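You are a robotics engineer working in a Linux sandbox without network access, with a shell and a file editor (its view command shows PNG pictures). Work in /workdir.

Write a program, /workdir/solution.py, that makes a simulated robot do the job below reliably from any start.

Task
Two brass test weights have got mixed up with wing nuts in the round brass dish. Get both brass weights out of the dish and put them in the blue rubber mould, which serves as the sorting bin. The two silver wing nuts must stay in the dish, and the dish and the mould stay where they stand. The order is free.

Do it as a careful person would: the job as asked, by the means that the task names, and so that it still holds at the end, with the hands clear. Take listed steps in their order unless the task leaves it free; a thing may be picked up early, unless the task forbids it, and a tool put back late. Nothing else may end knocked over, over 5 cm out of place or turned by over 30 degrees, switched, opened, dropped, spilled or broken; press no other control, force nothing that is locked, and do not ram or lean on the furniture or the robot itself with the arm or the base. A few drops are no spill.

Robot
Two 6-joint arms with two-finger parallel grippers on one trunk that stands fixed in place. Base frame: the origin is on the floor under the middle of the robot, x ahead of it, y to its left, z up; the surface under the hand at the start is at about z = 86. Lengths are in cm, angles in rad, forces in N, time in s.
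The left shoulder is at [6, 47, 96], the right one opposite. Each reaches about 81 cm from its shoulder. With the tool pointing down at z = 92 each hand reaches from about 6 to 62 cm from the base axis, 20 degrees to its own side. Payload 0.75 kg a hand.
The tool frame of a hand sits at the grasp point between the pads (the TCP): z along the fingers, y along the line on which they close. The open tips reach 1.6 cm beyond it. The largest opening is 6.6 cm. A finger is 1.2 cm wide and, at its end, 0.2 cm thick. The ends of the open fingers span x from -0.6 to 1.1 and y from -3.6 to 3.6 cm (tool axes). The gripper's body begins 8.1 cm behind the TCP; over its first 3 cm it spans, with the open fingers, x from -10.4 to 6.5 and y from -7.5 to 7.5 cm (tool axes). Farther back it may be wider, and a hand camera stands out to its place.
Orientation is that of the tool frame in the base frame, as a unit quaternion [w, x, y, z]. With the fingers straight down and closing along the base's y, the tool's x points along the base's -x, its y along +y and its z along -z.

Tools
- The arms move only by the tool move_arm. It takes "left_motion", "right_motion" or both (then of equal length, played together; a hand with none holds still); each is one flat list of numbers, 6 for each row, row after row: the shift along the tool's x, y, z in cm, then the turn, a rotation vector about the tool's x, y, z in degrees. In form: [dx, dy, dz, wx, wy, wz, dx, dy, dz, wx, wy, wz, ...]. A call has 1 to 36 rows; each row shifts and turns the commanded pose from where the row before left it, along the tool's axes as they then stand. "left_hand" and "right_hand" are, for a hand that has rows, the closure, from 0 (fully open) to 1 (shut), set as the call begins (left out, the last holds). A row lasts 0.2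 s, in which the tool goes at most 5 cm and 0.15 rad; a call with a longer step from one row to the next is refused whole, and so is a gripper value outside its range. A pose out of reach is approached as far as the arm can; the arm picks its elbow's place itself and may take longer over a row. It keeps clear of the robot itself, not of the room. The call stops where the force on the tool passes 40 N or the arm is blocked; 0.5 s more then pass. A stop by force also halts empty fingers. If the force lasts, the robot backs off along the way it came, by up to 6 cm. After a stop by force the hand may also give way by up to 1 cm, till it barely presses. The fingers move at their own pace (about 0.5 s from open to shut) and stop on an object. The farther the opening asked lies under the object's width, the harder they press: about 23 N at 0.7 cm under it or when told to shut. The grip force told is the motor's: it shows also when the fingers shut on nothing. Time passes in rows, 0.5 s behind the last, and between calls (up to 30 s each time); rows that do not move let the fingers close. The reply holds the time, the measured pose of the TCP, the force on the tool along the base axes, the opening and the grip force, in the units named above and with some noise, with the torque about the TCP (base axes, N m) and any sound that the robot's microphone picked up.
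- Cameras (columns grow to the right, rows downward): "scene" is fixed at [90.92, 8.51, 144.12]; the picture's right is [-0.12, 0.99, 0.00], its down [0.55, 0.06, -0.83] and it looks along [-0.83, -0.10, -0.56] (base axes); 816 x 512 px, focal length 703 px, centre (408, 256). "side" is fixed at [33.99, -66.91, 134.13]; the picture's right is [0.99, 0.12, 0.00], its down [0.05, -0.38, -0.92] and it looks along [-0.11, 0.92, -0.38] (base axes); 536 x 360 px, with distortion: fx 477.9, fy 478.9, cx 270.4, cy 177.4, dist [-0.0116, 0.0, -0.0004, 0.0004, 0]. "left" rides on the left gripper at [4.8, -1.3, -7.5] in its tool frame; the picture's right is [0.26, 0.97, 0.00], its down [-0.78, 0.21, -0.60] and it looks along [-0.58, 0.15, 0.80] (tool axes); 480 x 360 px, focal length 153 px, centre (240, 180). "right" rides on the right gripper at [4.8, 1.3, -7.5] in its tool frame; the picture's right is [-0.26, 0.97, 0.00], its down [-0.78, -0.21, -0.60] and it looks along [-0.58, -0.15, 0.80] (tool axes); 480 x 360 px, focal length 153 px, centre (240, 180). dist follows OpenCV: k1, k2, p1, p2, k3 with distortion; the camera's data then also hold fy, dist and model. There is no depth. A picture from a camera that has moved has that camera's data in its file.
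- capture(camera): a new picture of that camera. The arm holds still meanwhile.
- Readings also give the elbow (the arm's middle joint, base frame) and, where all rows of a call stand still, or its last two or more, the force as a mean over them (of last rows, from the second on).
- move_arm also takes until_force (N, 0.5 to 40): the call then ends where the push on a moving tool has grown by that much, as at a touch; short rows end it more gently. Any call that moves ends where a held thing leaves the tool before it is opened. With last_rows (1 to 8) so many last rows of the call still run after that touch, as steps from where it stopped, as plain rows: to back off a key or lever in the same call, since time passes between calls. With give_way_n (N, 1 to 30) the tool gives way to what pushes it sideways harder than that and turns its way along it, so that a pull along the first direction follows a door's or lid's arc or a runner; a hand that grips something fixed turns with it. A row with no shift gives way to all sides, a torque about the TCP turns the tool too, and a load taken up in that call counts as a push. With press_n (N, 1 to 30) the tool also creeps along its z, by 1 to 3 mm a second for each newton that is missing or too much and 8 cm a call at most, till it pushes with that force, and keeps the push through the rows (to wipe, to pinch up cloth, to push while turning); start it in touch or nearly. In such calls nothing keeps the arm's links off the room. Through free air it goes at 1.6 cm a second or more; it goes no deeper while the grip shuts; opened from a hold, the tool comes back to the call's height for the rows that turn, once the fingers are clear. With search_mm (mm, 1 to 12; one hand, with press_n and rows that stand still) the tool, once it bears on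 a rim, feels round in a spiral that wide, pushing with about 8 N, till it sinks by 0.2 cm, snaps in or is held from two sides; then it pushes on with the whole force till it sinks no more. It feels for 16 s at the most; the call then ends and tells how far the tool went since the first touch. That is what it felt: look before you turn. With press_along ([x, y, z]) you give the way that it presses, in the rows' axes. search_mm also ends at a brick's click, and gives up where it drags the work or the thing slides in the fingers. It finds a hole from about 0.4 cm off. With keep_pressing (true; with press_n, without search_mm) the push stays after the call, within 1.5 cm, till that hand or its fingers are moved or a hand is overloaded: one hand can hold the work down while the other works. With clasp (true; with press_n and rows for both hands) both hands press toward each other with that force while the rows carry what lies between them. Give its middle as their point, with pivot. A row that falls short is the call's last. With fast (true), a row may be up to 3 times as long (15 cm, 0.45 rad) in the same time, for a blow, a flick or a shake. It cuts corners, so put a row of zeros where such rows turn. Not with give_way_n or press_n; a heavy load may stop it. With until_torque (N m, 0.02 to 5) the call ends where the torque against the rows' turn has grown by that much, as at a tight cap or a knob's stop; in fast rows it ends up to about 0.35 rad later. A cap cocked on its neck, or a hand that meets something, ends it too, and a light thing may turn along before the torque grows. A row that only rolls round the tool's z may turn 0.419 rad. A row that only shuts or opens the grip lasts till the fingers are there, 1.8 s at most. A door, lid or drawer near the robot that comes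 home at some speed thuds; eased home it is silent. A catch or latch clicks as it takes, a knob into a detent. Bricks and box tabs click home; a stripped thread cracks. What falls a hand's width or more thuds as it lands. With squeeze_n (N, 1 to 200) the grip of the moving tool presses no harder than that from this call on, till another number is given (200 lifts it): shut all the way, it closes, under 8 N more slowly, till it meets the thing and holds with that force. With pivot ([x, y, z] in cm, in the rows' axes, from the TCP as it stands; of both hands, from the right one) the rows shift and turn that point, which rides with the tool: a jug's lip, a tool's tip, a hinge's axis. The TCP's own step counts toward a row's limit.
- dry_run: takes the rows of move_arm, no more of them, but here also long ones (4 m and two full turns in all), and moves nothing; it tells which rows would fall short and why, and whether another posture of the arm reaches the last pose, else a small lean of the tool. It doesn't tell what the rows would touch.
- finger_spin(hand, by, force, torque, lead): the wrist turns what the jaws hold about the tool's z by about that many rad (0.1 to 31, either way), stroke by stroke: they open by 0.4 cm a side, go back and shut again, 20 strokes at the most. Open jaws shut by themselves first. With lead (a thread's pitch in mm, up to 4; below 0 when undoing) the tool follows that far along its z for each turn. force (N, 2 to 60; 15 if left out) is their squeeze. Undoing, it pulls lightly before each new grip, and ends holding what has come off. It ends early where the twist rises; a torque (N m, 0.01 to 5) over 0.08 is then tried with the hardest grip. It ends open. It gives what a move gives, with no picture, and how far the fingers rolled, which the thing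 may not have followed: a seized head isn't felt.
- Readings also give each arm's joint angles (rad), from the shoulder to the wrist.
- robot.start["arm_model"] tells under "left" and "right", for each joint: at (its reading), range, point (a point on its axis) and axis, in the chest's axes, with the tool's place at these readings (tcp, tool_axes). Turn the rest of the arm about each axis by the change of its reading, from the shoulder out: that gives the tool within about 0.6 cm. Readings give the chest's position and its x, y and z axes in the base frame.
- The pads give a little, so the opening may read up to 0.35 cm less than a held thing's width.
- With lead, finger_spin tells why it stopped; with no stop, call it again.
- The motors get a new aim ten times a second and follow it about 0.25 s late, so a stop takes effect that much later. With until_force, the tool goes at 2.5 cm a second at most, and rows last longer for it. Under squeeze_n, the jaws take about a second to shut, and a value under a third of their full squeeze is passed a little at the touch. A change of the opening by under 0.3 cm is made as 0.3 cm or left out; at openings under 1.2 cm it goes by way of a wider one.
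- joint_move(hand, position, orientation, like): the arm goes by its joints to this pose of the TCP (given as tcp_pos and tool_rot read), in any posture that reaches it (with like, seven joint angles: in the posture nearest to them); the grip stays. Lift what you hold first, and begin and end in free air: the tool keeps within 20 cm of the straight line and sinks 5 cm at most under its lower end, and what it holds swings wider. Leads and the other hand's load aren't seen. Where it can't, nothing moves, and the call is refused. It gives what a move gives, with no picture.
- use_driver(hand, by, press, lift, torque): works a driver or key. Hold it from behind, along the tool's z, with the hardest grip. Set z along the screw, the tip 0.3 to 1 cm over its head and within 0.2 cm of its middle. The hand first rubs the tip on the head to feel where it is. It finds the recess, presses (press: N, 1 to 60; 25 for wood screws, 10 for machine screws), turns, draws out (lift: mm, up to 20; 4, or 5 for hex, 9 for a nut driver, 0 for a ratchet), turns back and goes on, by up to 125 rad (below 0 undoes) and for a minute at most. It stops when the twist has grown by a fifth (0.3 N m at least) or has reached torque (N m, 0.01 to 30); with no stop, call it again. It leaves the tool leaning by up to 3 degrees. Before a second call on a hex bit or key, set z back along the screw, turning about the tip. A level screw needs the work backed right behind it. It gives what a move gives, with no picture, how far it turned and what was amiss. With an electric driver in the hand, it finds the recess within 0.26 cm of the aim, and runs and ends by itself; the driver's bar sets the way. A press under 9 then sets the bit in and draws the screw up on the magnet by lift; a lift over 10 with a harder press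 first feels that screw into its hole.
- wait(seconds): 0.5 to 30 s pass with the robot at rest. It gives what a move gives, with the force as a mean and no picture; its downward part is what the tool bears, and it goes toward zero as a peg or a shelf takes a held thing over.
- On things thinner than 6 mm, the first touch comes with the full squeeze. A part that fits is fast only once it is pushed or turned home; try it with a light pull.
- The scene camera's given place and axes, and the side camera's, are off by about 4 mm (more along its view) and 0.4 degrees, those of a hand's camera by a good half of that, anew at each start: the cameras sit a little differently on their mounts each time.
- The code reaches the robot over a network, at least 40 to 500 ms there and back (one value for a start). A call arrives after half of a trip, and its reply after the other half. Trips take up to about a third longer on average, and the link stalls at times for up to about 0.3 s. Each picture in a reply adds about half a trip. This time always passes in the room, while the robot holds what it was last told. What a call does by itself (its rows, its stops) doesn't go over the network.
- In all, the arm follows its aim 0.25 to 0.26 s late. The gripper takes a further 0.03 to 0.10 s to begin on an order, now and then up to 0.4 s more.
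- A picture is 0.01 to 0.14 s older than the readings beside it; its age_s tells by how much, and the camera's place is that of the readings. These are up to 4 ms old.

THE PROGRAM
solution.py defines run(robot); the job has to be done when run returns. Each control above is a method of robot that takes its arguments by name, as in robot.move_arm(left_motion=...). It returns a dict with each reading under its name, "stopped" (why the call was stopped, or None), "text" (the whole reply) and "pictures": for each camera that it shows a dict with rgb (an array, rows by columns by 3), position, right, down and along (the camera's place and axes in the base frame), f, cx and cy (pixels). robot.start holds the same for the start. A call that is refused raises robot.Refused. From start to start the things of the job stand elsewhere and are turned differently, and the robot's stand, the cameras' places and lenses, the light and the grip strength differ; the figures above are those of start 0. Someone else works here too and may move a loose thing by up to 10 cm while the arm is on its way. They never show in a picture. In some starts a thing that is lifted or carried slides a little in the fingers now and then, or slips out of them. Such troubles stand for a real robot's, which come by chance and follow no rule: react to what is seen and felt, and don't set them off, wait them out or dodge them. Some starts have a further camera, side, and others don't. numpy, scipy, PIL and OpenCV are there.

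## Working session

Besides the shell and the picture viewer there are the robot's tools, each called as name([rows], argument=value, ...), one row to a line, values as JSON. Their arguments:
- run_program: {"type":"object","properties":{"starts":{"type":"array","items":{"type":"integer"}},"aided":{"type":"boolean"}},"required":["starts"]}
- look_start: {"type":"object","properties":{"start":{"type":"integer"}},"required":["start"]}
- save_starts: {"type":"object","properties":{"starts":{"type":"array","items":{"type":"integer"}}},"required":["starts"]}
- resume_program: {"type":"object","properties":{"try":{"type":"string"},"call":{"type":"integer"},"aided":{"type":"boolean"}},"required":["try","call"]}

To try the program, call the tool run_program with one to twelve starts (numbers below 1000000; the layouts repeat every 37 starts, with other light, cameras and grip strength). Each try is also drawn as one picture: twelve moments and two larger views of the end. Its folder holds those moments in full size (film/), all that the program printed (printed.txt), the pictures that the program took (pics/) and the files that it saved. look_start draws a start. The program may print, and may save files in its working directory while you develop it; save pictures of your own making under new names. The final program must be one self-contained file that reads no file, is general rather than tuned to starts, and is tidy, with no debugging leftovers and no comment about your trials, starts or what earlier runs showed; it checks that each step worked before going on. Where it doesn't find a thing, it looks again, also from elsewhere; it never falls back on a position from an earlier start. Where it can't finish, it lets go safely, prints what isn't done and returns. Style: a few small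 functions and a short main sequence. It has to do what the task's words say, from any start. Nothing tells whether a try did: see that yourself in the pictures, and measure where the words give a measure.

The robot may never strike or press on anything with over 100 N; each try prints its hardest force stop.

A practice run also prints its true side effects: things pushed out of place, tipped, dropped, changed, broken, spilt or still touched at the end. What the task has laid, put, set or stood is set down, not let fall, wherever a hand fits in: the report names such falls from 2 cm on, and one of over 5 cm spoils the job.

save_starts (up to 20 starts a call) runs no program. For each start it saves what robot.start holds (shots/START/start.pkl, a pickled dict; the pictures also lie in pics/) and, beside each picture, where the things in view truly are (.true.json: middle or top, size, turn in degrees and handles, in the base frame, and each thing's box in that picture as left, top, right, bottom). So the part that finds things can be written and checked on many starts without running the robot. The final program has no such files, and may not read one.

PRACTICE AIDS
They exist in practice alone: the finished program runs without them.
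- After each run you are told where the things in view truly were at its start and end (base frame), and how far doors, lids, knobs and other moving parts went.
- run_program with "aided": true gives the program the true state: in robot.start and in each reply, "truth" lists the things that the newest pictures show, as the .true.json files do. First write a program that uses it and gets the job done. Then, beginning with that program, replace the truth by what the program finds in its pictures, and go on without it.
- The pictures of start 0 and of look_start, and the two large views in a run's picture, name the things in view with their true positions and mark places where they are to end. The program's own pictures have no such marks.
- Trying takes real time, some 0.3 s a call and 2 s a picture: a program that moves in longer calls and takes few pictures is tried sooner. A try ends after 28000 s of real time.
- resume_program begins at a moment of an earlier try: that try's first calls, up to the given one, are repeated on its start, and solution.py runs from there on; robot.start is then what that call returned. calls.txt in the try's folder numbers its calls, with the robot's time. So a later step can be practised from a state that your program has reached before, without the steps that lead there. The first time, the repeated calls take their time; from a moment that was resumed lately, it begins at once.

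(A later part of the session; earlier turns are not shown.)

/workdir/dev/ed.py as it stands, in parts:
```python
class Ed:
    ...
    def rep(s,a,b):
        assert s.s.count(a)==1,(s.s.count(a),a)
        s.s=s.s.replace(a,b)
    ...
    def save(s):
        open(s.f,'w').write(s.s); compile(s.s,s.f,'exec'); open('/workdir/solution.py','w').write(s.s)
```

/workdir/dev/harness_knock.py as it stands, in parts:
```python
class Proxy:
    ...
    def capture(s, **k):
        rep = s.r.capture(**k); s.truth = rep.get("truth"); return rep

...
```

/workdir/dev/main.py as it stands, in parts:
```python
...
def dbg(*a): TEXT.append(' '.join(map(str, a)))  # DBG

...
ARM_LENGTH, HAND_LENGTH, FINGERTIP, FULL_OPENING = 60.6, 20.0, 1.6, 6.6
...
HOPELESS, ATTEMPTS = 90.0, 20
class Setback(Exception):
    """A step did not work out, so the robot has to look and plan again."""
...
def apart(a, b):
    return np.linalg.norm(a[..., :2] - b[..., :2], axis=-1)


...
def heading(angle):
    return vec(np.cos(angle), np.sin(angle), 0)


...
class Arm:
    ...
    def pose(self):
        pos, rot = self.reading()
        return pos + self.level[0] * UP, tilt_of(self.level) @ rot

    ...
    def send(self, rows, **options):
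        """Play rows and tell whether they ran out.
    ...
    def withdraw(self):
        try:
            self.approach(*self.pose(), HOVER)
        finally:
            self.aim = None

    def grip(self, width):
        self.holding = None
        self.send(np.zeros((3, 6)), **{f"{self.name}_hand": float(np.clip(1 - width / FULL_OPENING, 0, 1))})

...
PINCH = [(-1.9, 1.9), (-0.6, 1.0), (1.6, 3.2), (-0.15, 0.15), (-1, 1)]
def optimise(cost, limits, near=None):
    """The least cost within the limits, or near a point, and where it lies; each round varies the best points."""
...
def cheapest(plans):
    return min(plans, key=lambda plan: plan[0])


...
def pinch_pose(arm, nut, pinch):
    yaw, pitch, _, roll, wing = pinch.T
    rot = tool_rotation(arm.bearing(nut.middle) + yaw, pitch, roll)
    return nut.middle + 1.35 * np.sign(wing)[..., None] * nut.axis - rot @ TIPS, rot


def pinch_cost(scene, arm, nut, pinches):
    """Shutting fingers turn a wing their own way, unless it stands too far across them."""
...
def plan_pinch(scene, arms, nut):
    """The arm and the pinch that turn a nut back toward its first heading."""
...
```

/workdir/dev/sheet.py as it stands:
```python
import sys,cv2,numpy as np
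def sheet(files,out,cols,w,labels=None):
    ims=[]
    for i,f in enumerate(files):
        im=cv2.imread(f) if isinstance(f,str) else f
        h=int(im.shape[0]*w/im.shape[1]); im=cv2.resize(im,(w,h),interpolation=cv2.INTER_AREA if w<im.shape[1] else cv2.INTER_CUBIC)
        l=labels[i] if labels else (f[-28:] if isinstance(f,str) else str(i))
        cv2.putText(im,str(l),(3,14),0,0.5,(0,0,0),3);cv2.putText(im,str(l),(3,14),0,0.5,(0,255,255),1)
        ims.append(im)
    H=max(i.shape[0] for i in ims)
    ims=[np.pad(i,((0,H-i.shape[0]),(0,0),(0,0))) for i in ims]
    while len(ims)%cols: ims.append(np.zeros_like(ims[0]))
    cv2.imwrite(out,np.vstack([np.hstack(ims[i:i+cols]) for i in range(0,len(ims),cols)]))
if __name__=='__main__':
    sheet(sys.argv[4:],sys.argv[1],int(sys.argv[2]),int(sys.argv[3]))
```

resume_program(try="049_start2", call=243)

```text
start 2: the program ran to its end; ended at 363 s after 4 calls; force stops 0; side effects: wing nuts tipped; wing nuts was pushed out of place; wing nuts was pushed out of place; wing nuts is still touched; wing nuts was to be left alone; picture: runs/050_start2/film.png
truly, at the start (base frame, cm): middle test weight middle [57.1, -6.6, 88.0], turned 3.0 degrees; soap mould middle [43.8, 5.6, 88.5], turned 30.0 degrees; large test weight middle [52.2, -10.8, 88.2], turned 3.0 degrees; workshop rag middle [44.4, -31.9, 86.1], its own corners [[37.6, -41.6, 86.1], [52.3, -40.3, 86.1], [51.0, -22.6, 86.1], [36.3, -24.0, 86.2]], 100% lying open; diesel injector middle [43.4, 28.8, 92.5], turned 3.0 degrees; wing nut middle [52.0, -6.3, 87.2], turned 3.0 degrees; brass dish middle [54.7, -8.7, 88.9], turned 3.0 degrees; diesel injector middle [43.2, 32.8, 92.5], turned 3.0 degrees; wing nut middle [57.3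, -11.1, 87.2], turned 3.0 degrees; diesel injector middle [43.0, 36.8, 92.5], turned 3.0 degrees; injector rack middle [43.1, 34.8, 88.0], turned 3.0 degrees; blow booth door middle [65.5, -33.4, 97.7], turned to 0.0 degrees (shut 0.0, open 105.0); diesel injector middle [42.8, 40.8, 92.5], turned 3.0 degrees; vice crank middle [30.4, -55.9, 94.3], turned to 0.0 degrees (shut 0.0, open 360.0); bench vice jaw middle [41.8, -55.4, 94.3], slid to 0.0 (shut 0.0, open 5.6); battery charger switch middle [70.1, -8.0, 90.5], turned to -0.0 degrees (shut 0.0, open 70.0)
truly, at the end (base frame, cm): middle test weight middle [49.7, 9.1, 88.4], turned 80.0 degrees; soap mould middle [46.1, 6.3, 88.5], turned 31.0 degrees; large test weight middle [47.0, 5.6, 87.8], turned 179.0 degrees; wing nut middle [48.5, -7.9, 87.3], turned 96.0 degrees; brass dish middle [53.3, -8.4, 88.9], turned -1.0 degrees; wing nut middle [51.2, -4.6, 87.2], turned -64.0 degrees; battery charger switch middle [70.1, -8.0, 90.5], turned to -0.0 degrees (shut 0.0, open 70.0); workshop rag middle [44.4, -31.9, 86.1], its own corners [[37.6, -41.6, 86.1], [52.3, -40.3, 86.1], [51.0, -22.6, 86.1], [36.3, -24.0, 86.2]], 100% lying open; diesel injector middle [43.2, 32.8, 92.5], turned 3.0 degrees; diesel injector middle [43.0, 36.8, 92.5], turned 3.0 degrees; diesel injector middle [43.4, 28.8, 92.5], turned 3.0 degrees; diesel injector middle [42.8, 40.8, 92.5], turned 3.0 degrees; injector rack middle [43.1, 34.8, 88.0], turned 3.0 degrees; blow booth door middle [65.5, -33.4, 97.7], turned to 0.0 degrees (shut 0.0, open 105.0); rusty pipe nipple middle [41.2, 54.5, 87.3], turned 93.0 degrees; rusty coach bolt middle [40.3, 60.2, 86.9], turned 93.0 degrees
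truly, parts that move: blow booth door turns from 0 (shut) to 105 (open) degrees: 0 at the start, 0 to 0 on the way, 0 at the end; vice crank turns from 0 (shut) to 360 (open) degrees: 0 at the start, 0 to 0 on the way, 0 at the end; bench vice jaw slides from 0 (shut) to 56 (open) mm: 0 at the start, 0 to 0 on the way, 0 at the end; battery charger switch turns from 0 (shut) to 70 (open) degrees: -0 at the start, -0 to -0 on the way, -0 at the end; injector tester pump lever turns from 0 (shut) to 40 (open) degrees: -0 at the start, -0 to -0 on the way, -0 at the end; pressure pipe union turns from 0 (shut) to 85 (open) degrees: 85 at the start, 85 to 85 on the way, 85 at the end
t_force: [6.2, -5.3, 3.2]
left_mean force: [6.14, -5.68, 3.19]
left_ft_torque: [-0.14, -0.18, 0.01]
left_gripper_width: 6.59
left_gripper_force: 0.0
left_joint angles: [0.649, -0.435, 0.0, 1.934, 0.01, 1.646, -0.014]
left_elbow: [0.3, 51.41, 125.69]
right_tcp_pos: [49.42, -7.93, 88.83]
right_tool_rot: [0.016, -0.049, 0.996, 0.073]
right_wrist_force: [22.4, 18.9, 0.8]
right_mean force: [22.58, 19.37, 1.21]
right_ft_torque: [-0.39, 0.3, 0.08]
right_gripper_width: 0.0
right_gripper_force: 26.2
right_joint angles: [0.7, 0.84, 0.0, 0.834, 0.099, 1.358, 0.585]
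right_elbow: [26.1, -30.11, 111.61]
right joints allow a turn about the tool's z of: [2.443, -3.491]
chest position: [-0.0, 0.01, 96.01]
chest axes: [[1.0, 0.0, 0.0], [0.0, 1.0, 0.0], [0.0, 0.0, 1.0]]
clock: 361.2
left_tcp_pos: [23.88, 33.11, 107.9]
left_tool_rot: [-0.002, 0.326, 0.946, -0.005]
left_wrist_force: [5.6, -5.7, 2.8]
left_mean force: [6.22, -5.96, 3.2]
left_ft_torque: [-0.09, -0.17, 0.06]
left_gripper_width: 6.59
left_gripper_force: 0.1
left_joint angles: [0.649, -0.435, 0.0, 1.934, 0.01, 1.646, -0.014]
left_elbow: [0.3, 51.41, 125.69]
right_tcp_pos: [49.45, -7.92, 88.97]
right_tool_rot: [0.017, -0.048, 0.996, 0.074]
right_wrist_force: [10.8, 9.6, -0.8]
right_mean force: [10.92, 9.63, -1.45]
right_ft_torque: [-0.17, 0.04, -0.02]
right_gripper_width: 0.0
right_gripper_force: 0.0
right_joint angles: [0.698, 0.836, 0.0, 0.834, 0.101, 1.358, 0.585]
right_elbow: [26.1, -30.09, 111.71]
right joints allow a turn about the tool's z of: [2.443, -3.491]
chest position: [-0.0, 0.01, 96.01]
chest axes: [[1.0, 0.0, 0.0], [0.0, 1.0, 0.0], [0.0, 0.0, 1.0]]
clock: 362.5
left_tcp_pos: [23.88, 33.11, 107.9]
left_tool_rot: [-0.002, 0.326, 0.946, -0.005]
left_wrist_force: [5.7, -6.1, 3.1]
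left_mean force: [6.09, -5.89, 3.32]
left_ft_torque: [-0.14, -0.21, 0.03]
left_gripper_width: 6.59
left_gripper_force: 0.0
left_joint angles: [0.649, -0.435, 0.0, 1.934, 0.01, 1.646, -0.014]
left_elbow: [0.3, 51.41, 125.69]
right_tcp_pos: [49.45, -7.92, 88.97]
right_tool_rot: [0.017, -0.048, 0.996, 0.074]
right_wrist_force: [10.4, 8.5, -1.8]
right_mean force: [10.07, 8.83, -1.02]
right_ft_torque: [-0.21, 0.03, 0.01]
right_gripper_width: 0.0
right_gripper_force: 0.1
right_joint angles: [0.698, 0.836, 0.0, 0.834, 0.101, 1.358, 0.585]
right_elbow: [26.1, -30.09, 111.71]
right joints allow a turn about the tool's z of: [2.443, -3.491]
chest position: [-0.0, 0.01, 96.01]
chest axes: [[1.0, 0.0, 0.0], [0.0, 1.0, 0.0], [0.0, 0.0, 1.0]]
```

```bash
cd /workdir && grep -v -E "^(left_|right_|chest|right joints)" runs/050_start2/printed.txt; grep -n STOP runs/049_start2/dbg.txt; cat runs/050_start2/calls.txt | tail -6; ls runs/050_start2/pics | tail
```

```text
clock: 355.3
clock: 361.2
clock: 362.5
242 353.7 s capture
243 355.3 s move_arm
244 361.2 s move_arm
245 361.3 s capture
246 362.5 s move_arm
247 362.5 s capture
281_right.json
281_right.png
283_right.json
283_right.png
```

```bash
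cd /workdir && python3 dev/sheet.py /tmp/s.png 2 720 runs/050_start2/pics/281_right.png runs/049_start2/pics/277_right.png; ls runs/050_start2/film | tail -3
```

```text
09_256s.png
10_318s.png
11_363s.png
```

View /tmp/s.png

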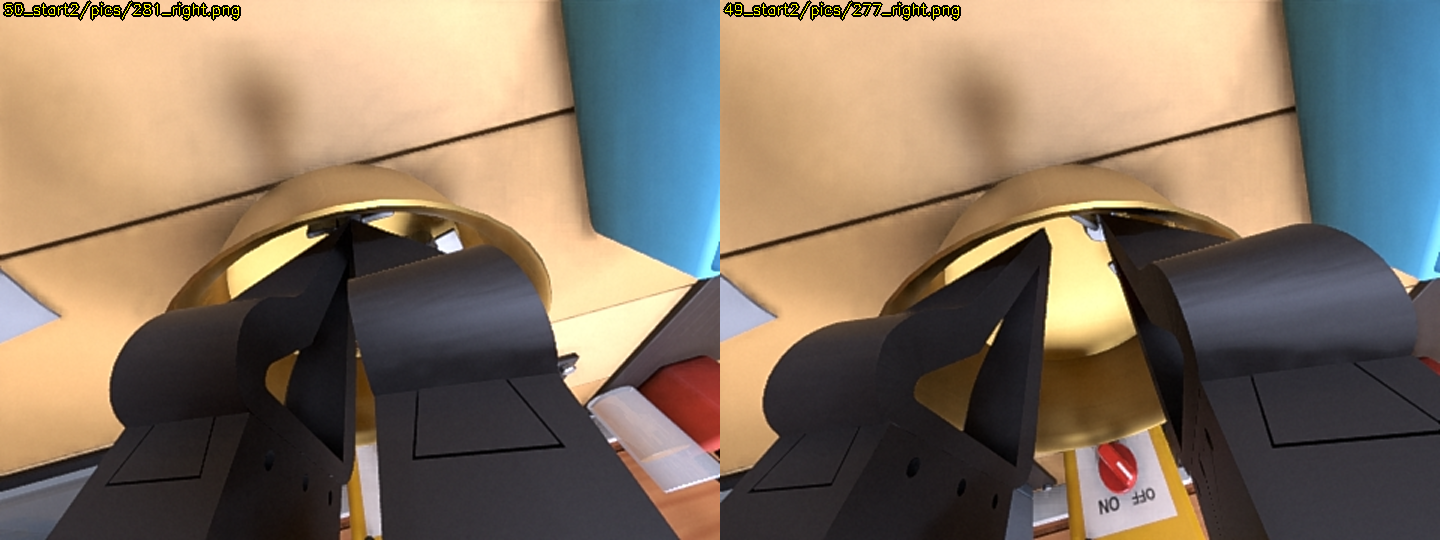

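```bash
cd /workdir && cat > solution.py <<'EOF'
import numpy as np
def run(robot):
    def g(w):
        r = robot.move_arm(right_motion=[0.0]*18, right_hand=1-w/6.6)
        print(w, r["clock"], r["right_gripper_width"], r["right_gripper_force"], r["stopped"], r["right_wrist_force"])
        robot.capture(camera="right")
    g(0.2); g(2.29)
EOF
```

```text
(no output)
```

resume_program(try="049_start2", call=242)

```text
start 2: the program ran to its end; ended at 362 s after 4 calls; force stops 0; side effects: wing nuts tipped; wing nuts was pushed out of place; wing nuts was pushed out of place; wing nuts is still touched; wing nuts was to be left alone; picture: runs/051_start2/film.png
truly, at the start (base frame, cm): middle test weight middle [57.1, -6.6, 88.0], turned 3.0 degrees; soap mould middle [43.8, 5.6, 88.5], turned 30.0 degrees; large test weight middle [52.2, -10.8, 88.2], turned 3.0 degrees; workshop rag middle [44.4, -31.9, 86.1], its own corners [[37.6, -41.6, 86.1], [52.3, -40.3, 86.1], [51.0, -22.6, 86.1], [36.3, -24.0, 86.2]], 100% lying open; diesel injector middle [43.4, 28.8, 92.5], turned 3.0 degrees; wing nut middle [52.0, -6.3, 87.2], turned 3.0 degrees; brass dish middle [54.7, -8.7, 88.9], turned 3.0 degrees; diesel injector middle [43.2, 32.8, 92.5], turned 3.0 degrees; wing nut middle [57.3, -11.1, 87.2], turned 3.0 degrees; diesel injector middle [43.0, 36.8, 92.5], turned 3.0 degrees; injector rack middle [43.1, 34.8, 88.0], turned 3.0 degrees; blow booth door middle [65.5, -33.4, 97.7], turned to 0.0 degrees (shut 0.0, open 105.0); diesel injector middle [42.8, 40.8, 92.5], turned 3.0 degrees; vice crank middle [30.4, -55.9, 94.3], turned to 0.0 degrees (shut 0.0, open 360.0); bench vice jaw middle [41.8, -55.4, 94.3], slid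 to 0.0 (shut 0.0, open 5.6); battery charger switch middle [70.1, -8.0, 90.5], turned to -0.0 degrees (shut 0.0, open 70.0)
truly, at the end (base frame, cm): middle test weight middle [49.7, 9.1, 88.4], turned 80.0 degrees; soap mould middle [46.1, 6.3, 88.5], turned 31.0 degrees; large test weight middle [47.0, 5.6, 87.8], turned 179.0 degrees; wing nut middle [48.4, -7.9, 87.3], turned 88.0 degrees; brass dish middle [53.3, -8.4, 88.9], turned -1.0 degrees; wing nut middle [51.2, -4.6, 87.2], turned -64.0 degrees; battery charger switch middle [70.1, -8.0, 90.5], turned to -0.0 degrees (shut 0.0, open 70.0); workshop rag middle [44.4, -31.9, 86.1], its own corners [[37.6, -41.6, 86.1], [52.3, -40.3, 86.1], [51.0, -22.6, 86.1], [36.3, -24.0, 86.2]], 100% lying open; diesel injector middle [43.2, 32.8, 92.5], turned 3.0 degrees; diesel injector middle [43.0, 36.8, 92.5], turned 3.0 degrees; diesel injector middle [43.4, 28.8, 92.5], turned 3.0 degrees; diesel injector middle [42.8, 40.8, 92.5], turned 3.0 degrees; injector rack middle [43.1, 34.8, 88.0], turned 3.0 degrees; blow booth door middle [65.5, -33.4, 97.7], turned to 0.0 degrees (shut 0.0, open 105.0); rusty pipe nipple middle [41.2, 54.5, 87.3], turned 93.0 degrees; rusty coach bolt middle [40.3, 60.2, 86.9], turned 93.0 degrees
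truly, parts that move: blow booth door turns from 0 (shut) to 105 (open) degrees: 0 at the start, 0 to 0 on the way, 0 at the end; vice crank turns from 0 (shut) to 360 (open) degrees: 0 at the start, 0 to 0 on the way, 0 at the end; bench vice jaw slides from 0 (shut) to 56 (open) mm: 0 at the start, 0 to 0 on the way, 0 at the end; battery charger switch turns from 0 (shut) to 70 (open) degrees: -0 at the start, -0 to -0 on the way, -0 at the end; injector tester pump lever turns from 0 (shut) to 40 (open) degrees: -0 at the start, -0 to -0 on the way, -0 at the end; pressure pipe union turns from 0 (shut) to 85 (open) degrees: 85 at the start, 85 to 85 on the way, 85 at the end
0.2 355.3 0.06 0.0 stopped in row 3 (right hand): the held thing left the tool; the commanded pose is now the measured one [-7.0, -5.8, -2.3]
2.29 361.8 0.08 0.1 None [-7.5, -6.9, -2.2]
```

```bash
cd /workdir && cat > solution.py <<'EOF'
import numpy as np
def run(robot):
    def g(w, rows=[0.0]*18):
        r = robot.move_arm(right_motion=rows, right_hand=1-w/6.6)
        print(w, r["clock"], r["right_gripper_width"], r["right_gripper_force"], r["stopped"], r["right_wrist_force"], r["right_tcp_pos"])
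        robot.capture(camera="right")
    g(2.29); g(0); g(0, [0,0,-0.8,0,0,0]*8); g(4)
EOF
```

```text
(no output)
```

resume_program(try="049_start2", call=243)

```text
start 2: the program ran to its end; ended at 376 s after 8 calls; force stops 0; side effects: wing nuts tipped; wing nuts was pushed out of place; wing nuts was pushed out of place; wing nuts is still touched; wing nuts was to be left alone; wing nuts was to be left alone; picture: runs/052_start2/film.png
truly, at the start (base frame, cm): middle test weight middle [57.1, -6.6, 88.0], turned 3.0 degrees; soap mould middle [43.8, 5.6, 88.5], turned 30.0 degrees; large test weight middle [52.2, -10.8, 88.2], turned 3.0 degrees; workshop rag middle [44.4, -31.9, 86.1], its own corners [[37.6, -41.6, 86.1], [52.3, -40.3, 86.1], [51.0, -22.6, 86.1], [36.3, -24.0, 86.2]], 100% lying open; diesel injector middle [43.4, 28.8, 92.5], turned 3.0 degrees; wing nut middle [52.0, -6.3, 87.2], turned 3.0 degrees; brass dish middle [54.7, -8.7, 88.9], turned 3.0 degrees; diesel injector middle [43.2, 32.8, 92.5], turned 3.0 degrees; wing nut middle [57.3, -11.1, 87.2], turned 3.0 degrees; diesel injector middle [43.0, 36.8, 92.5], turned 3.0 degrees; injector rack middle [43.1, 34.8, 88.0], turned 3.0 degrees; blow booth door middle [65.5, -33.4, 97.7], turned to 0.0 degrees (shut 0.0, open 105.0); diesel injector middle [42.8, 40.8, 92.5], turned 3.0 degrees; vice crank middle [30.4, -55.9, 94.3], turned to 0.0 degrees (shut 0.0, open 360.0); bench vice jaw middle [41.8, -55.4, 94.3], slid to 0.0 (shut 0.0, open 5.6); battery charger switch middle [70.1, -8.0, 90.5], turned to -0.0 degrees (shut 0.0, open 70.0)
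truly, at the end (base frame, cm): middle test weight middle [49.7, 9.1, 88.4], turned 80.0 degrees; soap mould middle [46.1, 6.3, 88.5], turned 31.0 degrees; large test weight middle [47.0, 5.6, 87.8], turned 179.0 degrees; wing nut middle [48.2, -9.0, 92.7], turned 96.0 degrees; brass dish middle [53.3, -8.4, 88.9], turned -1.0 degrees; wing nut middle [51.2, -4.6, 87.2], turned -64.0 degrees; battery charger switch middle [70.1, -8.0, 90.5], turned to -0.0 degrees (shut 0.0, open 70.0); workshop rag middle [44.4, -31.9, 86.1], its own corners [[37.6, -41.6, 86.1], [52.3, -40.3, 86.1], [51.0, -22.6, 86.1], [36.3, -24.0, 86.2]], 100% lying open; diesel injector middle [43.2, 32.8, 92.5], turned 3.0 degrees; diesel injector middle [43.0, 36.8, 92.5], turned 3.0 degrees; diesel injector middle [43.4, 28.8, 92.5], turned 3.0 degrees; diesel injector middle [42.8, 40.8, 92.5], turned 3.0 degrees; injector rack middle [43.1, 34.8, 88.0], turned 3.0 degrees; blow booth door middle [65.5, -33.4, 97.7], turned to 0.0 degrees (shut 0.0, open 105.0); rusty pipe nipple middle [41.2, 54.5, 87.3], turned 93.0 degrees; rusty coach bolt middle [40.3, 60.2, 86.9], turned 93.0 degrees
truly, parts that move: blow booth door turns from 0 (shut) to 105 (open) degrees: 0 at the start, 0 to 0 on the way, 0 at the end; vice crank turns from 0 (shut) to 360 (open) degrees: 0 at the start, 0 to 0 on the way, 0 at the end; bench vice jaw slides from 0 (shut) to 56 (open) mm: 0 at the start, 0 to 0 on the way, 0 at the end; battery charger switch turns from 0 (shut) to 70 (open) degrees: -0 at the start, -0 to -0 on the way, -0 at the end
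2.29 361.2 0.0 0.0 None [10.8, 9.6, -0.8] [49.45, -7.92, 88.97]
0 367.3 0.0 0.1 None [10.4, 8.4, -0.8] [49.45, -7.92, 88.98]
0 369.5 0.0 0.0 None [1.7, 2.6, -8.1] [49.25, -8.97, 94.36]
4 375.6 0.0 0.0 None [2.8, 2.6, -7.3] [49.25, -9.05, 94.45]
```

```bash
cd /workdir && ls runs/052_start2/pics | tail -4; python3 - <<'EOF'
import cv2,glob
fs=sorted(glob.glob('/workdir/runs/052_start2/pics/*_right.png'))
im=cv2.imread(fs[-1])[100:220,160:320]
cv2.imwrite('/tmp/s.png',cv2.resize(im,None,fx=6,fy=6,interpolation=cv2.INTER_CUBIC))
EOF
```

```text
286_right.json
286_right.png
289_right.json
289_right.png
```

View /tmp/s.png

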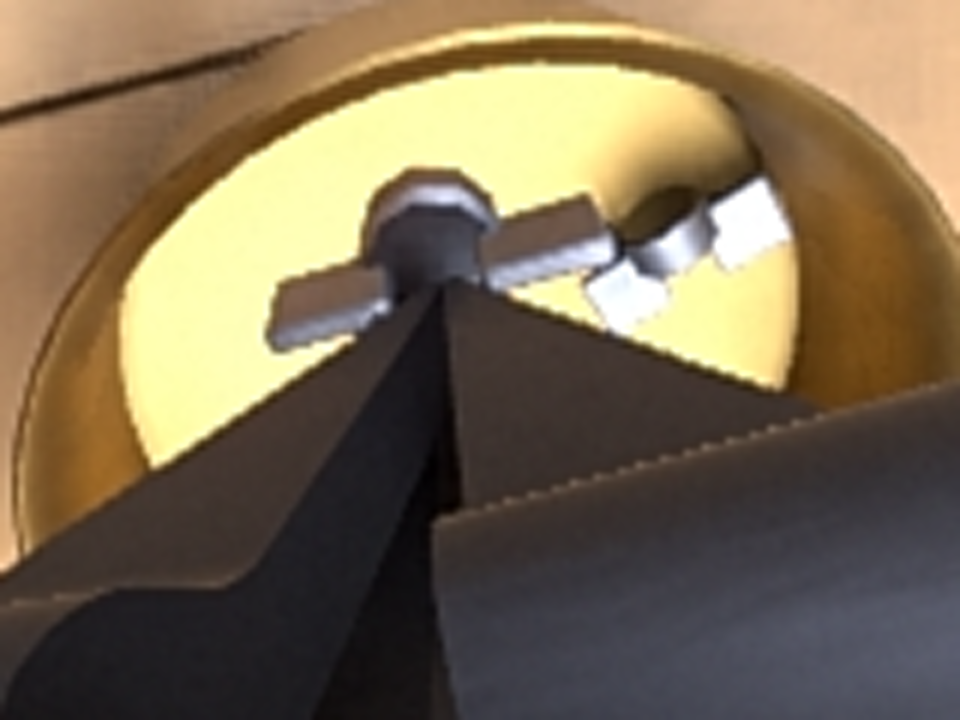

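```bash
cd /workdir && grep -H "PINCH" runs/*/dbg.txt | sed -E 's/PINCH \[[^]]*\] \[[^]]*\]//; s/pos \[.*//' | awk -F'cost' '{split($2,a," "); if (a[1]<45) print}' | cut -c1-170 | tail -50
```

```text
runs/020_start20/dbg.txt:     right cost 0.5 [-0.24  0.13  2.65  0.12 -0.9 ] gap 0.74 tall 0.0 stretch 54.6 
runs/020_start20/dbg.txt:     right cost 3.3 [ 1.58 -0.03  2.79  0.01 -1.  ] gap 0.80 tall 0.0 stretch 55.8 
runs/020_start20/dbg.txt:     right cost 0.8 [-0.85 -0.12  2.76  0.08 -1.  ] gap 0.77 tall 0.0 stretch 56.7 
runs/020_start20/dbg.txt:     right cost 4.4 [-0.97  0.25  2.74 -0.06  0.93] gap 0.77 tall 0.0 stretch 54.6 
runs/020_start32/dbg.txt:     right cost 11.3 [0.09 0.41 2.8  0.25 0.81] gap 0.49 tall 0.0 stretch 58.6 
runs/020_start32/dbg.txt:     right cost 9.1 [0.62 0.48 1.8  0.06 0.86] gap 0.13 tall 0.0 stretch 58.7 
runs/020_start32/dbg.txt:     right cost 43.8 [-1.42  0.83  1.8   0.18  1.  ] gap -0.84 tall 0.0 stretch 58.9 
runs/020_start32/dbg.txt:     right cost 34.9 [-1.43  0.83  1.8   0.17 -0.74] gap -0.56 tall 0.0 stretch 58.9 
runs/020_start32/dbg.txt:     right cost 28.6 [-1.42  0.78  1.8   0.15  0.91] gap -0.33 tall 0.0 stretch 58.8 
runs/020_start32/dbg.txt:     right cost 26.7 [-1.27  0.59  1.8   0.06  0.75] gap -0.20 tall 0.0 stretch 58.8 
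runs/020_start32/dbg.txt:     right cost 11.9 [ 1.16 -0.19  1.8  -0.3  -0.64] gap 0.13 tall 0.0 stretch 58.8 
runs/020_start32/dbg.txt:     right cost 11.0 [ 0.08  0.22  2.8   0.14 -0.19] gap 0.73 tall 0.0 stretch 57.0 
runs/020_start32/dbg.txt:     right cost 1.7 [-0.58  0.24  2.32  0.11 -0.18] gap 0.53 tall 0.0 stretch 55.6 
runs/020_start32/dbg.txt:     right cost 12.0 [-1.23  0.35  2.77  0.18 -0.05] gap 0.73 tall 0.0 stretch 57.0 
runs/020_start32/dbg.txt:     right cost 1.8 [-0.53  0.49  2.32  0.1  -0.54] gap 0.61 tall 0.0 stretch 53.3 
runs/022_start34/dbg.txt:     right cost 24.0 [ 0.09  0.56  1.6  -0.15 -0.27] gap -0.11 tall 0.0 stretch 42.0 
runs/022_start34/dbg.txt:     right cost 5.2 [-0.52  0.57  3.1  -0.1   1.  ] gap 0.38 tall 0.0 stretch 45.6 
runs/023_start44/dbg.txt:     right cost 32.0 [ 0.41  0.43  1.62 -0.15 -0.88] gap -0.19 tall 10.0 stretch 58.3 
runs/023_start44/dbg.txt:     right cost 26.9 [ 0.33  0.42  1.72 -0.15 -0.16] gap -0.02 tall 10.0 stretch 58.2 
runs/023_start44/dbg.txt:     right cost 8.7 [-0.31  0.51  2.97 -0.15 -0.67] gap 0.36 tall 6.0 stretch 58.0 
runs/023_start55/dbg.txt:     right cost 7.8 [-1.12  0.16  3.14 -0.15  0.48] gap 0.36 tall 0.0 stretch 47.4 
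runs/029_start43/dbg.txt:     right cost 2.1 [-0.79 -0.    3.2   0.   -0.39] gap 0.85 tall 0.0 stretch 54.3 bend 1.32 one nut 0.36 
runs/029_start60/dbg.txt:     right cost 26.8 [0.85 0.76 3.2  0.15 0.99] gap 0.12 tall 0.0 stretch 42.5 bend 0.69 one nut 0.33 
runs/029_start60/dbg.txt:     right cost 10.0 [ 1.54  0.46  3.2  -0.15  0.25] gap 0.79 tall 0.0 stretch 45.2 bend 1.04 one nut 0.47 
runs/029_start60/dbg.txt:     right cost 1.4 [-1.08 -0.2   3.2   0.02 -0.16] gap 0.78 tall 0.0 stretch 49.3 bend 1.31 one nut 0.48 
runs/034_start206/dbg.txt:     right cost 3.7 [-0.39  0.1   3.2   0.13 -0.9 ] gap 0.69 tall 0.0 stretch 47.5 bend 1.04 one nut 0.31 
runs/034_start206/dbg.txt:     right cost 4.3 [-0.24 -0.02  3.2  -0.15 -0.36] gap 0.58 tall 0.0 stretch 51.2 bend 1.31 other nut 0.30 
runs/034_start206/dbg.txt:     right cost 3.2 [-0.72  0.46  3.2  -0.05 -1.  ] gap 0.79 tall 0.0 stretch 44.5 bend 0.79 other nut 0.32 
runs/034_start206/dbg.txt:     right cost 1.4 [-0.95 -0.15  3.2   0.06 -0.96] gap 0.77 tall 0.0 stretch 51.3 bend 1.31 one nut 0.47 
runs/034_start208/dbg.txt:     right cost 3.5 [-0.57  0.03  3.2   0.11 -0.21] gap 0.72 tall 0.0 stretch 47.0 bend 1.09 one nut 0.32 
runs/034_start208/dbg.txt:     right cost 3.4 [ 1.58 -0.3   3.05 -0.13 -0.6 ] gap 0.69 tall 0.0 stretch 43.3 bend 1.01 other nut 0.34 
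runs/034_start208/dbg.txt:     right cost 3.2 [-1.11 -0.24  3.2   0.02  0.88] gap 0.80 tall 0.0 stretch 48.5 bend 1.29 one nut 0.32 
runs/034_start208/dbg.txt:     right cost 2.5 [-1.05  0.44  3.2  -0.15 -0.5 ] gap 0.79 tall 0.0 stretch 44.7 bend 1.10 one nut 0.78 other nut 0.45 
runs/034_start212/dbg.txt:     right cost 3.3 [-1.16  0.32  3.2  -0.03 -0.61] gap 0.79 tall 0.0 stretch 54.0 bend 1.26 one nut 0.32 
runs/034_start212/dbg.txt:     right cost 1.8 [ 1.41 -0.08  3.2  -0.   -0.37] gap 0.80 tall 0.0 stretch 56.4 bend 1.42 one nut 0.43 
runs/034_start212/dbg.txt:     right cost 4.0 [ 1.89  0.23  3.2  -0.11 -0.04] gap 0.78 tall 0.0 stretch 56.9 bend 1.41 other nut 0.31 
runs/034_start212/dbg.txt:     right cost 2.5 [-0.95  0.46  3.2  -0.15  0.8 ] gap 0.78 tall 0.0 stretch 53.6 bend 1.21 one nut 0.47 
runs/034_start212/dbg.txt:     right cost 3.3 [-0.7  -0.13  3.2   0.15 -0.88] gap 0.51 tall 0.0 stretch 57.5 bend 1.47 other nut 0.42 
runs/034_start231/dbg.txt:     right cost 3.4 [-1.46 -0.19  3.2   0.02  0.82] gap 0.80 tall 0.0 stretch 51.1 bend 1.26 one nut 0.32 
runs/034_start231/dbg.txt:     right cost 2.5 [ 1.08  0.47  3.2   0.15 -0.78] gap 0.78 tall 0.0 stretch 48.8 bend 1.17 one nut 0.47 
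runs/034_start231/dbg.txt:     right cost 3.8 [-0.16 -0.04  3.2  -0.15  0.5 ] gap 0.69 tall 0.0 stretch 51.6 bend 1.31 other nut 0.31 
runs/034_start231/dbg.txt:     right cost 2.8 [-1.42 -0.37  3.2   0.15 -0.65] gap 0.79 tall 0.0 stretch 50.2 bend 1.17 one nut 0.42 
runs/034_start231/dbg.txt:     right cost 2.1 [-0.74  0.45  3.2  -0.07 -0.52] gap 0.76 tall 0.0 stretch 44.9 bend 0.84 other nut 0.44 
runs/034_start231/dbg.txt:     right cost 3.6 [-0.91 -0.21  2.85  0.15 -0.64] gap 0.62 tall 0.0 stretch 52.5 bend 1.30 one nut 0.32 
runs/049_start13/dbg.txt:     right cost 42.2 [-0.39  0.46  1.6  -0.15 -1.  ] gap -0.14 floor 0.51 tall 12.6 stretch 57.0 bend 1.03 other nut -0.09 
runs/049_start13/dbg.txt:     right cost 26.0 [-0.68  0.69  2.87 -0.15 -0.67] gap -0.29 floor 0.32 tall 0.0 stretch 55.6 bend 0.88 other nut 0.19 
runs/049_start2/dbg.txt:     right cost 22.5 [-1.07  0.27  3.2   0.15 -0.33] gap -0.22 floor 0.46 tall 0.0 stretch 58.8 bend 1.26 one nut 0.27 other nut 0.28 
runs/049_start2/dbg.txt:     right cost 34.0 [-0.39  0.06  2.1   0.15  0.52] gap -0.46 floor 0.63 tall 0.0 stretch 58.5 bend 1.40 one nut 0.19 
runs/049_start2/dbg.txt:     right cost 29.6 [-0.64  0.01  2.29  0.15  0.76] gap -0.38 floor 0.64 tall 0.0 stretch 58.5 bend 1.42 one nut 0.18 
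runs/049_start32/dbg.txt:     right cost 42.8 [-0.64  0.37  3.2   0.15 -0.2 ] gap -0.44 floor 0.42 tall 0.0 stretch 59.0 bend 1.17 one nut 0.16 
```

```bash
cd /workdir && cat > solution.py <<'EOF'
import numpy as np
def run(robot):
    def g(w, rows=[0.0]*18, **k):
        r = robot.move_arm(right_motion=rows, right_hand=1-w/6.6, **k)
        print(w, r["clock"], r["right_gripper_width"], r["right_gripper_force"], r["stopped"], r["right_wrist_force"], r["right_tcp_pos"])
    g(2.29); g(0, squeeze_n=1); g(0, [0,0,-0.8,0,0,0]*8); g(4, squeeze_n=200)
EOF
```

```text
(no output)
```

resume_program(try="049_start2", call=243)

```text
start 2: the program ran to its end; ended at 375 s after 4 calls; force stops 0; side effects: wing nuts tipped; wing nuts was pushed out of place; wing nuts was pushed out of place; wing nuts is still touched; wing nuts was to be left alone; wing nuts was to be left alone; picture: runs/053_start2/film.png
truly, at the start (base frame, cm): middle test weight middle [57.1, -6.6, 88.0], turned 3.0 degrees; soap mould middle [43.8, 5.6, 88.5], turned 30.0 degrees; large test weight middle [52.2, -10.8, 88.2], turned 3.0 degrees; workshop rag middle [44.4, -31.9, 86.1], its own corners [[37.6, -41.6, 86.1], [52.3, -40.3, 86.1], [51.0, -22.6, 86.1], [36.3, -24.0, 86.2]], 100% lying open; diesel injector middle [43.4, 28.8, 92.5], turned 3.0 degrees; wing nut middle [52.0, -6.3, 87.2], turned 3.0 degrees; brass dish middle [54.7, -8.7, 88.9], turned 3.0 degrees; diesel injector middle [43.2, 32.8, 92.5], turned 3.0 degrees; wing nut middle [57.3, -11.1, 87.2], turned 3.0 degrees; diesel injector middle [43.0, 36.8, 92.5], turned 3.0 degrees; injector rack middle [43.1, 34.8, 88.0], turned 3.0 degrees; blow booth door middle [65.5, -33.4, 97.7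], turned to 0.0 degrees (shut 0.0, open 105.0); diesel injector middle [42.8, 40.8, 92.5], turned 3.0 degrees; vice crank middle [30.4, -55.9, 94.3], turned to 0.0 degrees (shut 0.0, open 360.0); bench vice jaw middle [41.8, -55.4, 94.3], slid to 0.0 (shut 0.0, open 5.6); battery charger switch middle [70.1, -8.0, 90.5], turned to -0.0 degrees (shut 0.0, open 70.0)
truly, at the end (base frame, cm): middle test weight middle [49.7, 9.1, 88.4], turned 80.0 degrees; soap mould middle [46.1, 6.3, 88.5], turned 31.0 degrees; large test weight middle [47.0, 5.6, 87.8], turned 179.0 degrees; wing nut middle [48.3, -9.0, 92.9], turned 96.0 degrees; brass dish middle [53.3, -8.4, 88.9], turned -1.0 degrees; wing nut middle [51.2, -4.6, 87.2], turned -64.0 degrees; battery charger switch middle [70.1, -8.0, 90.5], turned to -0.0 degrees (shut 0.0, open 70.0); diesel injector middle [43.2, 32.8, 92.5], turned 3.0 degrees; workshop rag middle [44.4, -31.9, 86.1], its own corners [[37.6, -41.6, 86.1], [52.3, -40.3, 86.1], [51.0, -22.6, 86.1], [36.3, -24.0, 86.2]], 100% lying open; diesel injector middle [43.0, 36.8, 92.5], turned 3.0 degrees; diesel injector middle [43.4, 28.8, 92.5], turned 3.0 degrees; diesel injector middle [42.8, 40.8, 92.5], turned 3.0 degrees; injector rack middle [43.1, 34.8, 88.0], turned 3.0 degrees; blow booth door middle [65.5, -33.4, 97.7], turned to 0.0 degrees (shut 0.0, open 105.0); rusty pipe nipple middle [41.2, 54.5, 87.3], turned 93.0 degrees; rusty coach bolt middle [40.3, 60.2, 86.9], turned 93.0 degrees
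truly, parts that move: blow booth door turns from 0 (shut) to 105 (open) degrees: 0 at the start, 0 to 0 on the way, 0 at the end; vice crank turns from 0 (shut) to 360 (open) degrees: 0 at the start, 0 to 0 on the way, 0 at the end; bench vice jaw slides from 0 (shut) to 56 (open) mm: 0 at the start, 0 to 0 on the way, 0 at the end; battery charger switch turns from 0 (shut) to 70 (open) degrees: -0 at the start, -0 to -0 on the way, -0 at the end
2.29 361.2 0.0 0.0 None [10.8, 9.6, -0.8] [49.45, -7.92, 88.97]
0 367.2 0.0 0.1 None [10.1, 9.5, -0.3] [49.45, -7.92, 88.98]
0 369.3 0.0 0.1 None [0.8, 1.9, -8.2] [49.28, -9.0, 94.38]
4 375.3 0.0 0.1 None [7.7, 5.7, -5.9] [49.3, -9.0, 94.56]
```

```bash
cd /workdir && cat dev/ed.py && python3 - <<'EOF'
import sys; sys.path.insert(0,'dev')
from ed import Ed
e=Ed()
e.rep('''    def grip(self, width):
        self.holding = None
        self.send(np.zeros((3, 6)), **{f"{self.name}_hand": float(np.clip(1 - width / FULL_OPENING, 0, 1))})
''','''    def grip(self, width):
        self.holding, width = None, min(width, FULL_OPENING)
        for _ in range(2):
            self.send(np.zeros((3, 6)), **{f"{self.name}_hand": float(1 - width / FULL_OPENING)})
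            if self.width > width - 0.5:
                return
        raise Setback(f"the {self.name} fingers do not open")
''')
e.rep('''    """The arm and the pinch that turn a nut back toward its first heading."""
    cost, pinch, arm = cheapest((*optimise(lambda pinches: pinch_cost(scene, arm, nut, pinches), PINCH), arm)
                                for arm in arms)
    pinch_cost(scene, arm, nut, pinch[None]); dbg(f"    PINCH {nut.middle} {nut.axis} {arm.name} cost {cost:.1f} {pinch} {scene.info}")  # DBG
    if cost > HOPELESS / 2:
        raise Setback("no arm can turn the wing nut back")
    return arm, pinch
''','''    """The cost, the pinch and the arm that best turn a nut back toward its first heading."""
    return cheapest((*optimise(lambda pinches: pinch_cost(scene, arm, nut, pinches), PINCH), arm) for arm in arms)
''')
e.rep('''        """Come down on a wing of a nut in steps and pinch it, without lifting the nut."""
        arm, pinch = plan_pinch(self.scene, self.arms, nut)
''','''        """Where the fingers have room, come down on a wing of a nut in steps and pinch it, without lifting it."""
        cost, pinch, arm = plan_pinch(self.scene, self.arms, nut)
        pinch_cost(self.scene, arm, nut, pinch[None]); dbg(f"    PINCH {nut.middle} {nut.axis} {arm.name} cost {cost:.1f} {pinch} {self.scene.info}")  # DBG
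        if cost > HOPELESS / 2:
            return
''')
e.rep('''        arm.grip(0)
        dbg(f"    pinched {arm.width}")  # DBG
        arm.grip(pinch[2])
        arm.withdraw()
''','''        dbg(f"    pinch miss {arm.pose()[0] - pinch_pose(arm, nut, pinch)[0]}")  # DBG
        if apart(arm.pose()[0], pinch_pose(arm, nut, pinch)[0]) < 0.6:
            arm.grip(0)
            arm.grip(pinch[2])
        arm.withdraw()
''')
e.save()
EOF
python3 -c "import ast;ast.parse(open('/workdir/solution.py').read())" && cat dev/harness_drop.py; ls dev
```

```text
class Ed:
    def __init__(s,f='/workdir/dev/main.py'): s.f=f; s.s=open(f).read()
    def rep(s,a,b):
        assert s.s.count(a)==1,(s.s.count(a),a)
        s.s=s.s.replace(a,b)
    def between(s,a,b,new):
        assert s.s.count(a)==1,(s.s.count(a),a)
        i=s.s.index(a);j=s.s.index(b,i) if b else len(s.s)
        s.s=s.s[:i]+new+s.s[j:]
    def save(s):
        open(s.f,'w').write(s.s); compile(s.s,s.f,'exec'); open('/workdir/solution.py','w').write(s.s)


_put = Job.put
def put(self, arm, spot):
    if not hasattr(self, "todo"):
        self.rnd = np.random.default_rng(int(abs(self.robot.start["left_tcp_pos"][0] * 100 + self.robot.start["right_tcp_pos"][1] * 1000)))
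        self.todo = [["dish"], ["dish"], ["bench"], ["dish", "dish"], ["rim"]][self.rnd.integers(5)]
    if not self.todo:
        return _put(self, arm, spot)
    sc, rnd, place = self.scene, self.rnd, self.todo.pop()
    pos, rot = arm.pose()
    dish, mould = sc.vessels[Dish].middle, sc.vessels[Mould].middle
    goal = {"dish": 0.4 * dish + 0.6 * pos, "rim": dish + 7 * unit(mould - dish), "bench": dish + 9.5 * unit(mould - dish)}[place]
    rot = Rotation.from_rotvec(0.5 * heading(rnd.uniform(0, 6.28))).as_matrix() @ rot
    arm.go(vec(*goal[:2], 96), rot, 1.5, 1.0)
    arm.grip(arm.width + 1.5)
    raise Setback("HARNESS dropped it over the " + place)
Job.put = put
a.png
b.png
build.py
clean.py
cmap.py
collect1.py
crop.py
data.py
ds.pkl
ds.py
ds2.py
e30.py
e40.py
ed.py
exp1.py
final_v1.py
final_v2.py
final_v3.py
fit0.py
harness_data.py
harness_drop.py
harness_knock.py
harness_nuts.py
harness_slid.py
harness_slide.py
idx.py
lag.py
layouts.py
lead.py
main.py
main_v1.py
main_v2.py
main_v3.py
main_v4.py
main_v5.py
main_v6.py
main_v7.py
main_v8.py
mv.py
pcrop.py
perc.py
pl.py
rep.py
sheet.py
slides.py
slips.py
summ.py
t1.py
t10.py
t11.py
t12.py
t13.py
t14.py
t2.py
t20.py
t21.py
t22.py
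t23.py
t24.py
t25.py
t26.py
t27.py
t3.py
t31.py
t32.py
t4.py
t40.py
t41.py
t42.py
t43.py
t44.py
t5.py
t50.py
t51.pkl
t51.py
t51.txt
t52.py
t53.py
t54.py
t55.py
t6.py
t7.py
t8.py
t9.py
util.py
v1.py
v2.py
v3.py
v4.py
v5.py
v6.py
v7.py
v8.py
v9.py
```

```bash
cd /workdir && python3 dev/build.py /workdir/solution.py && cp solution.py dev/final_v4.py && wc -l solution.py && grep -n -i -E "dbg|pickle|open\(|harness" solution.py; python3 -m pyflakes solution.py 2>&1 | head
```

```text
/workdir/solution.py 1410 lines
long fn outline 28
1409 solution.py
python3.13: No module named pyflakes
```

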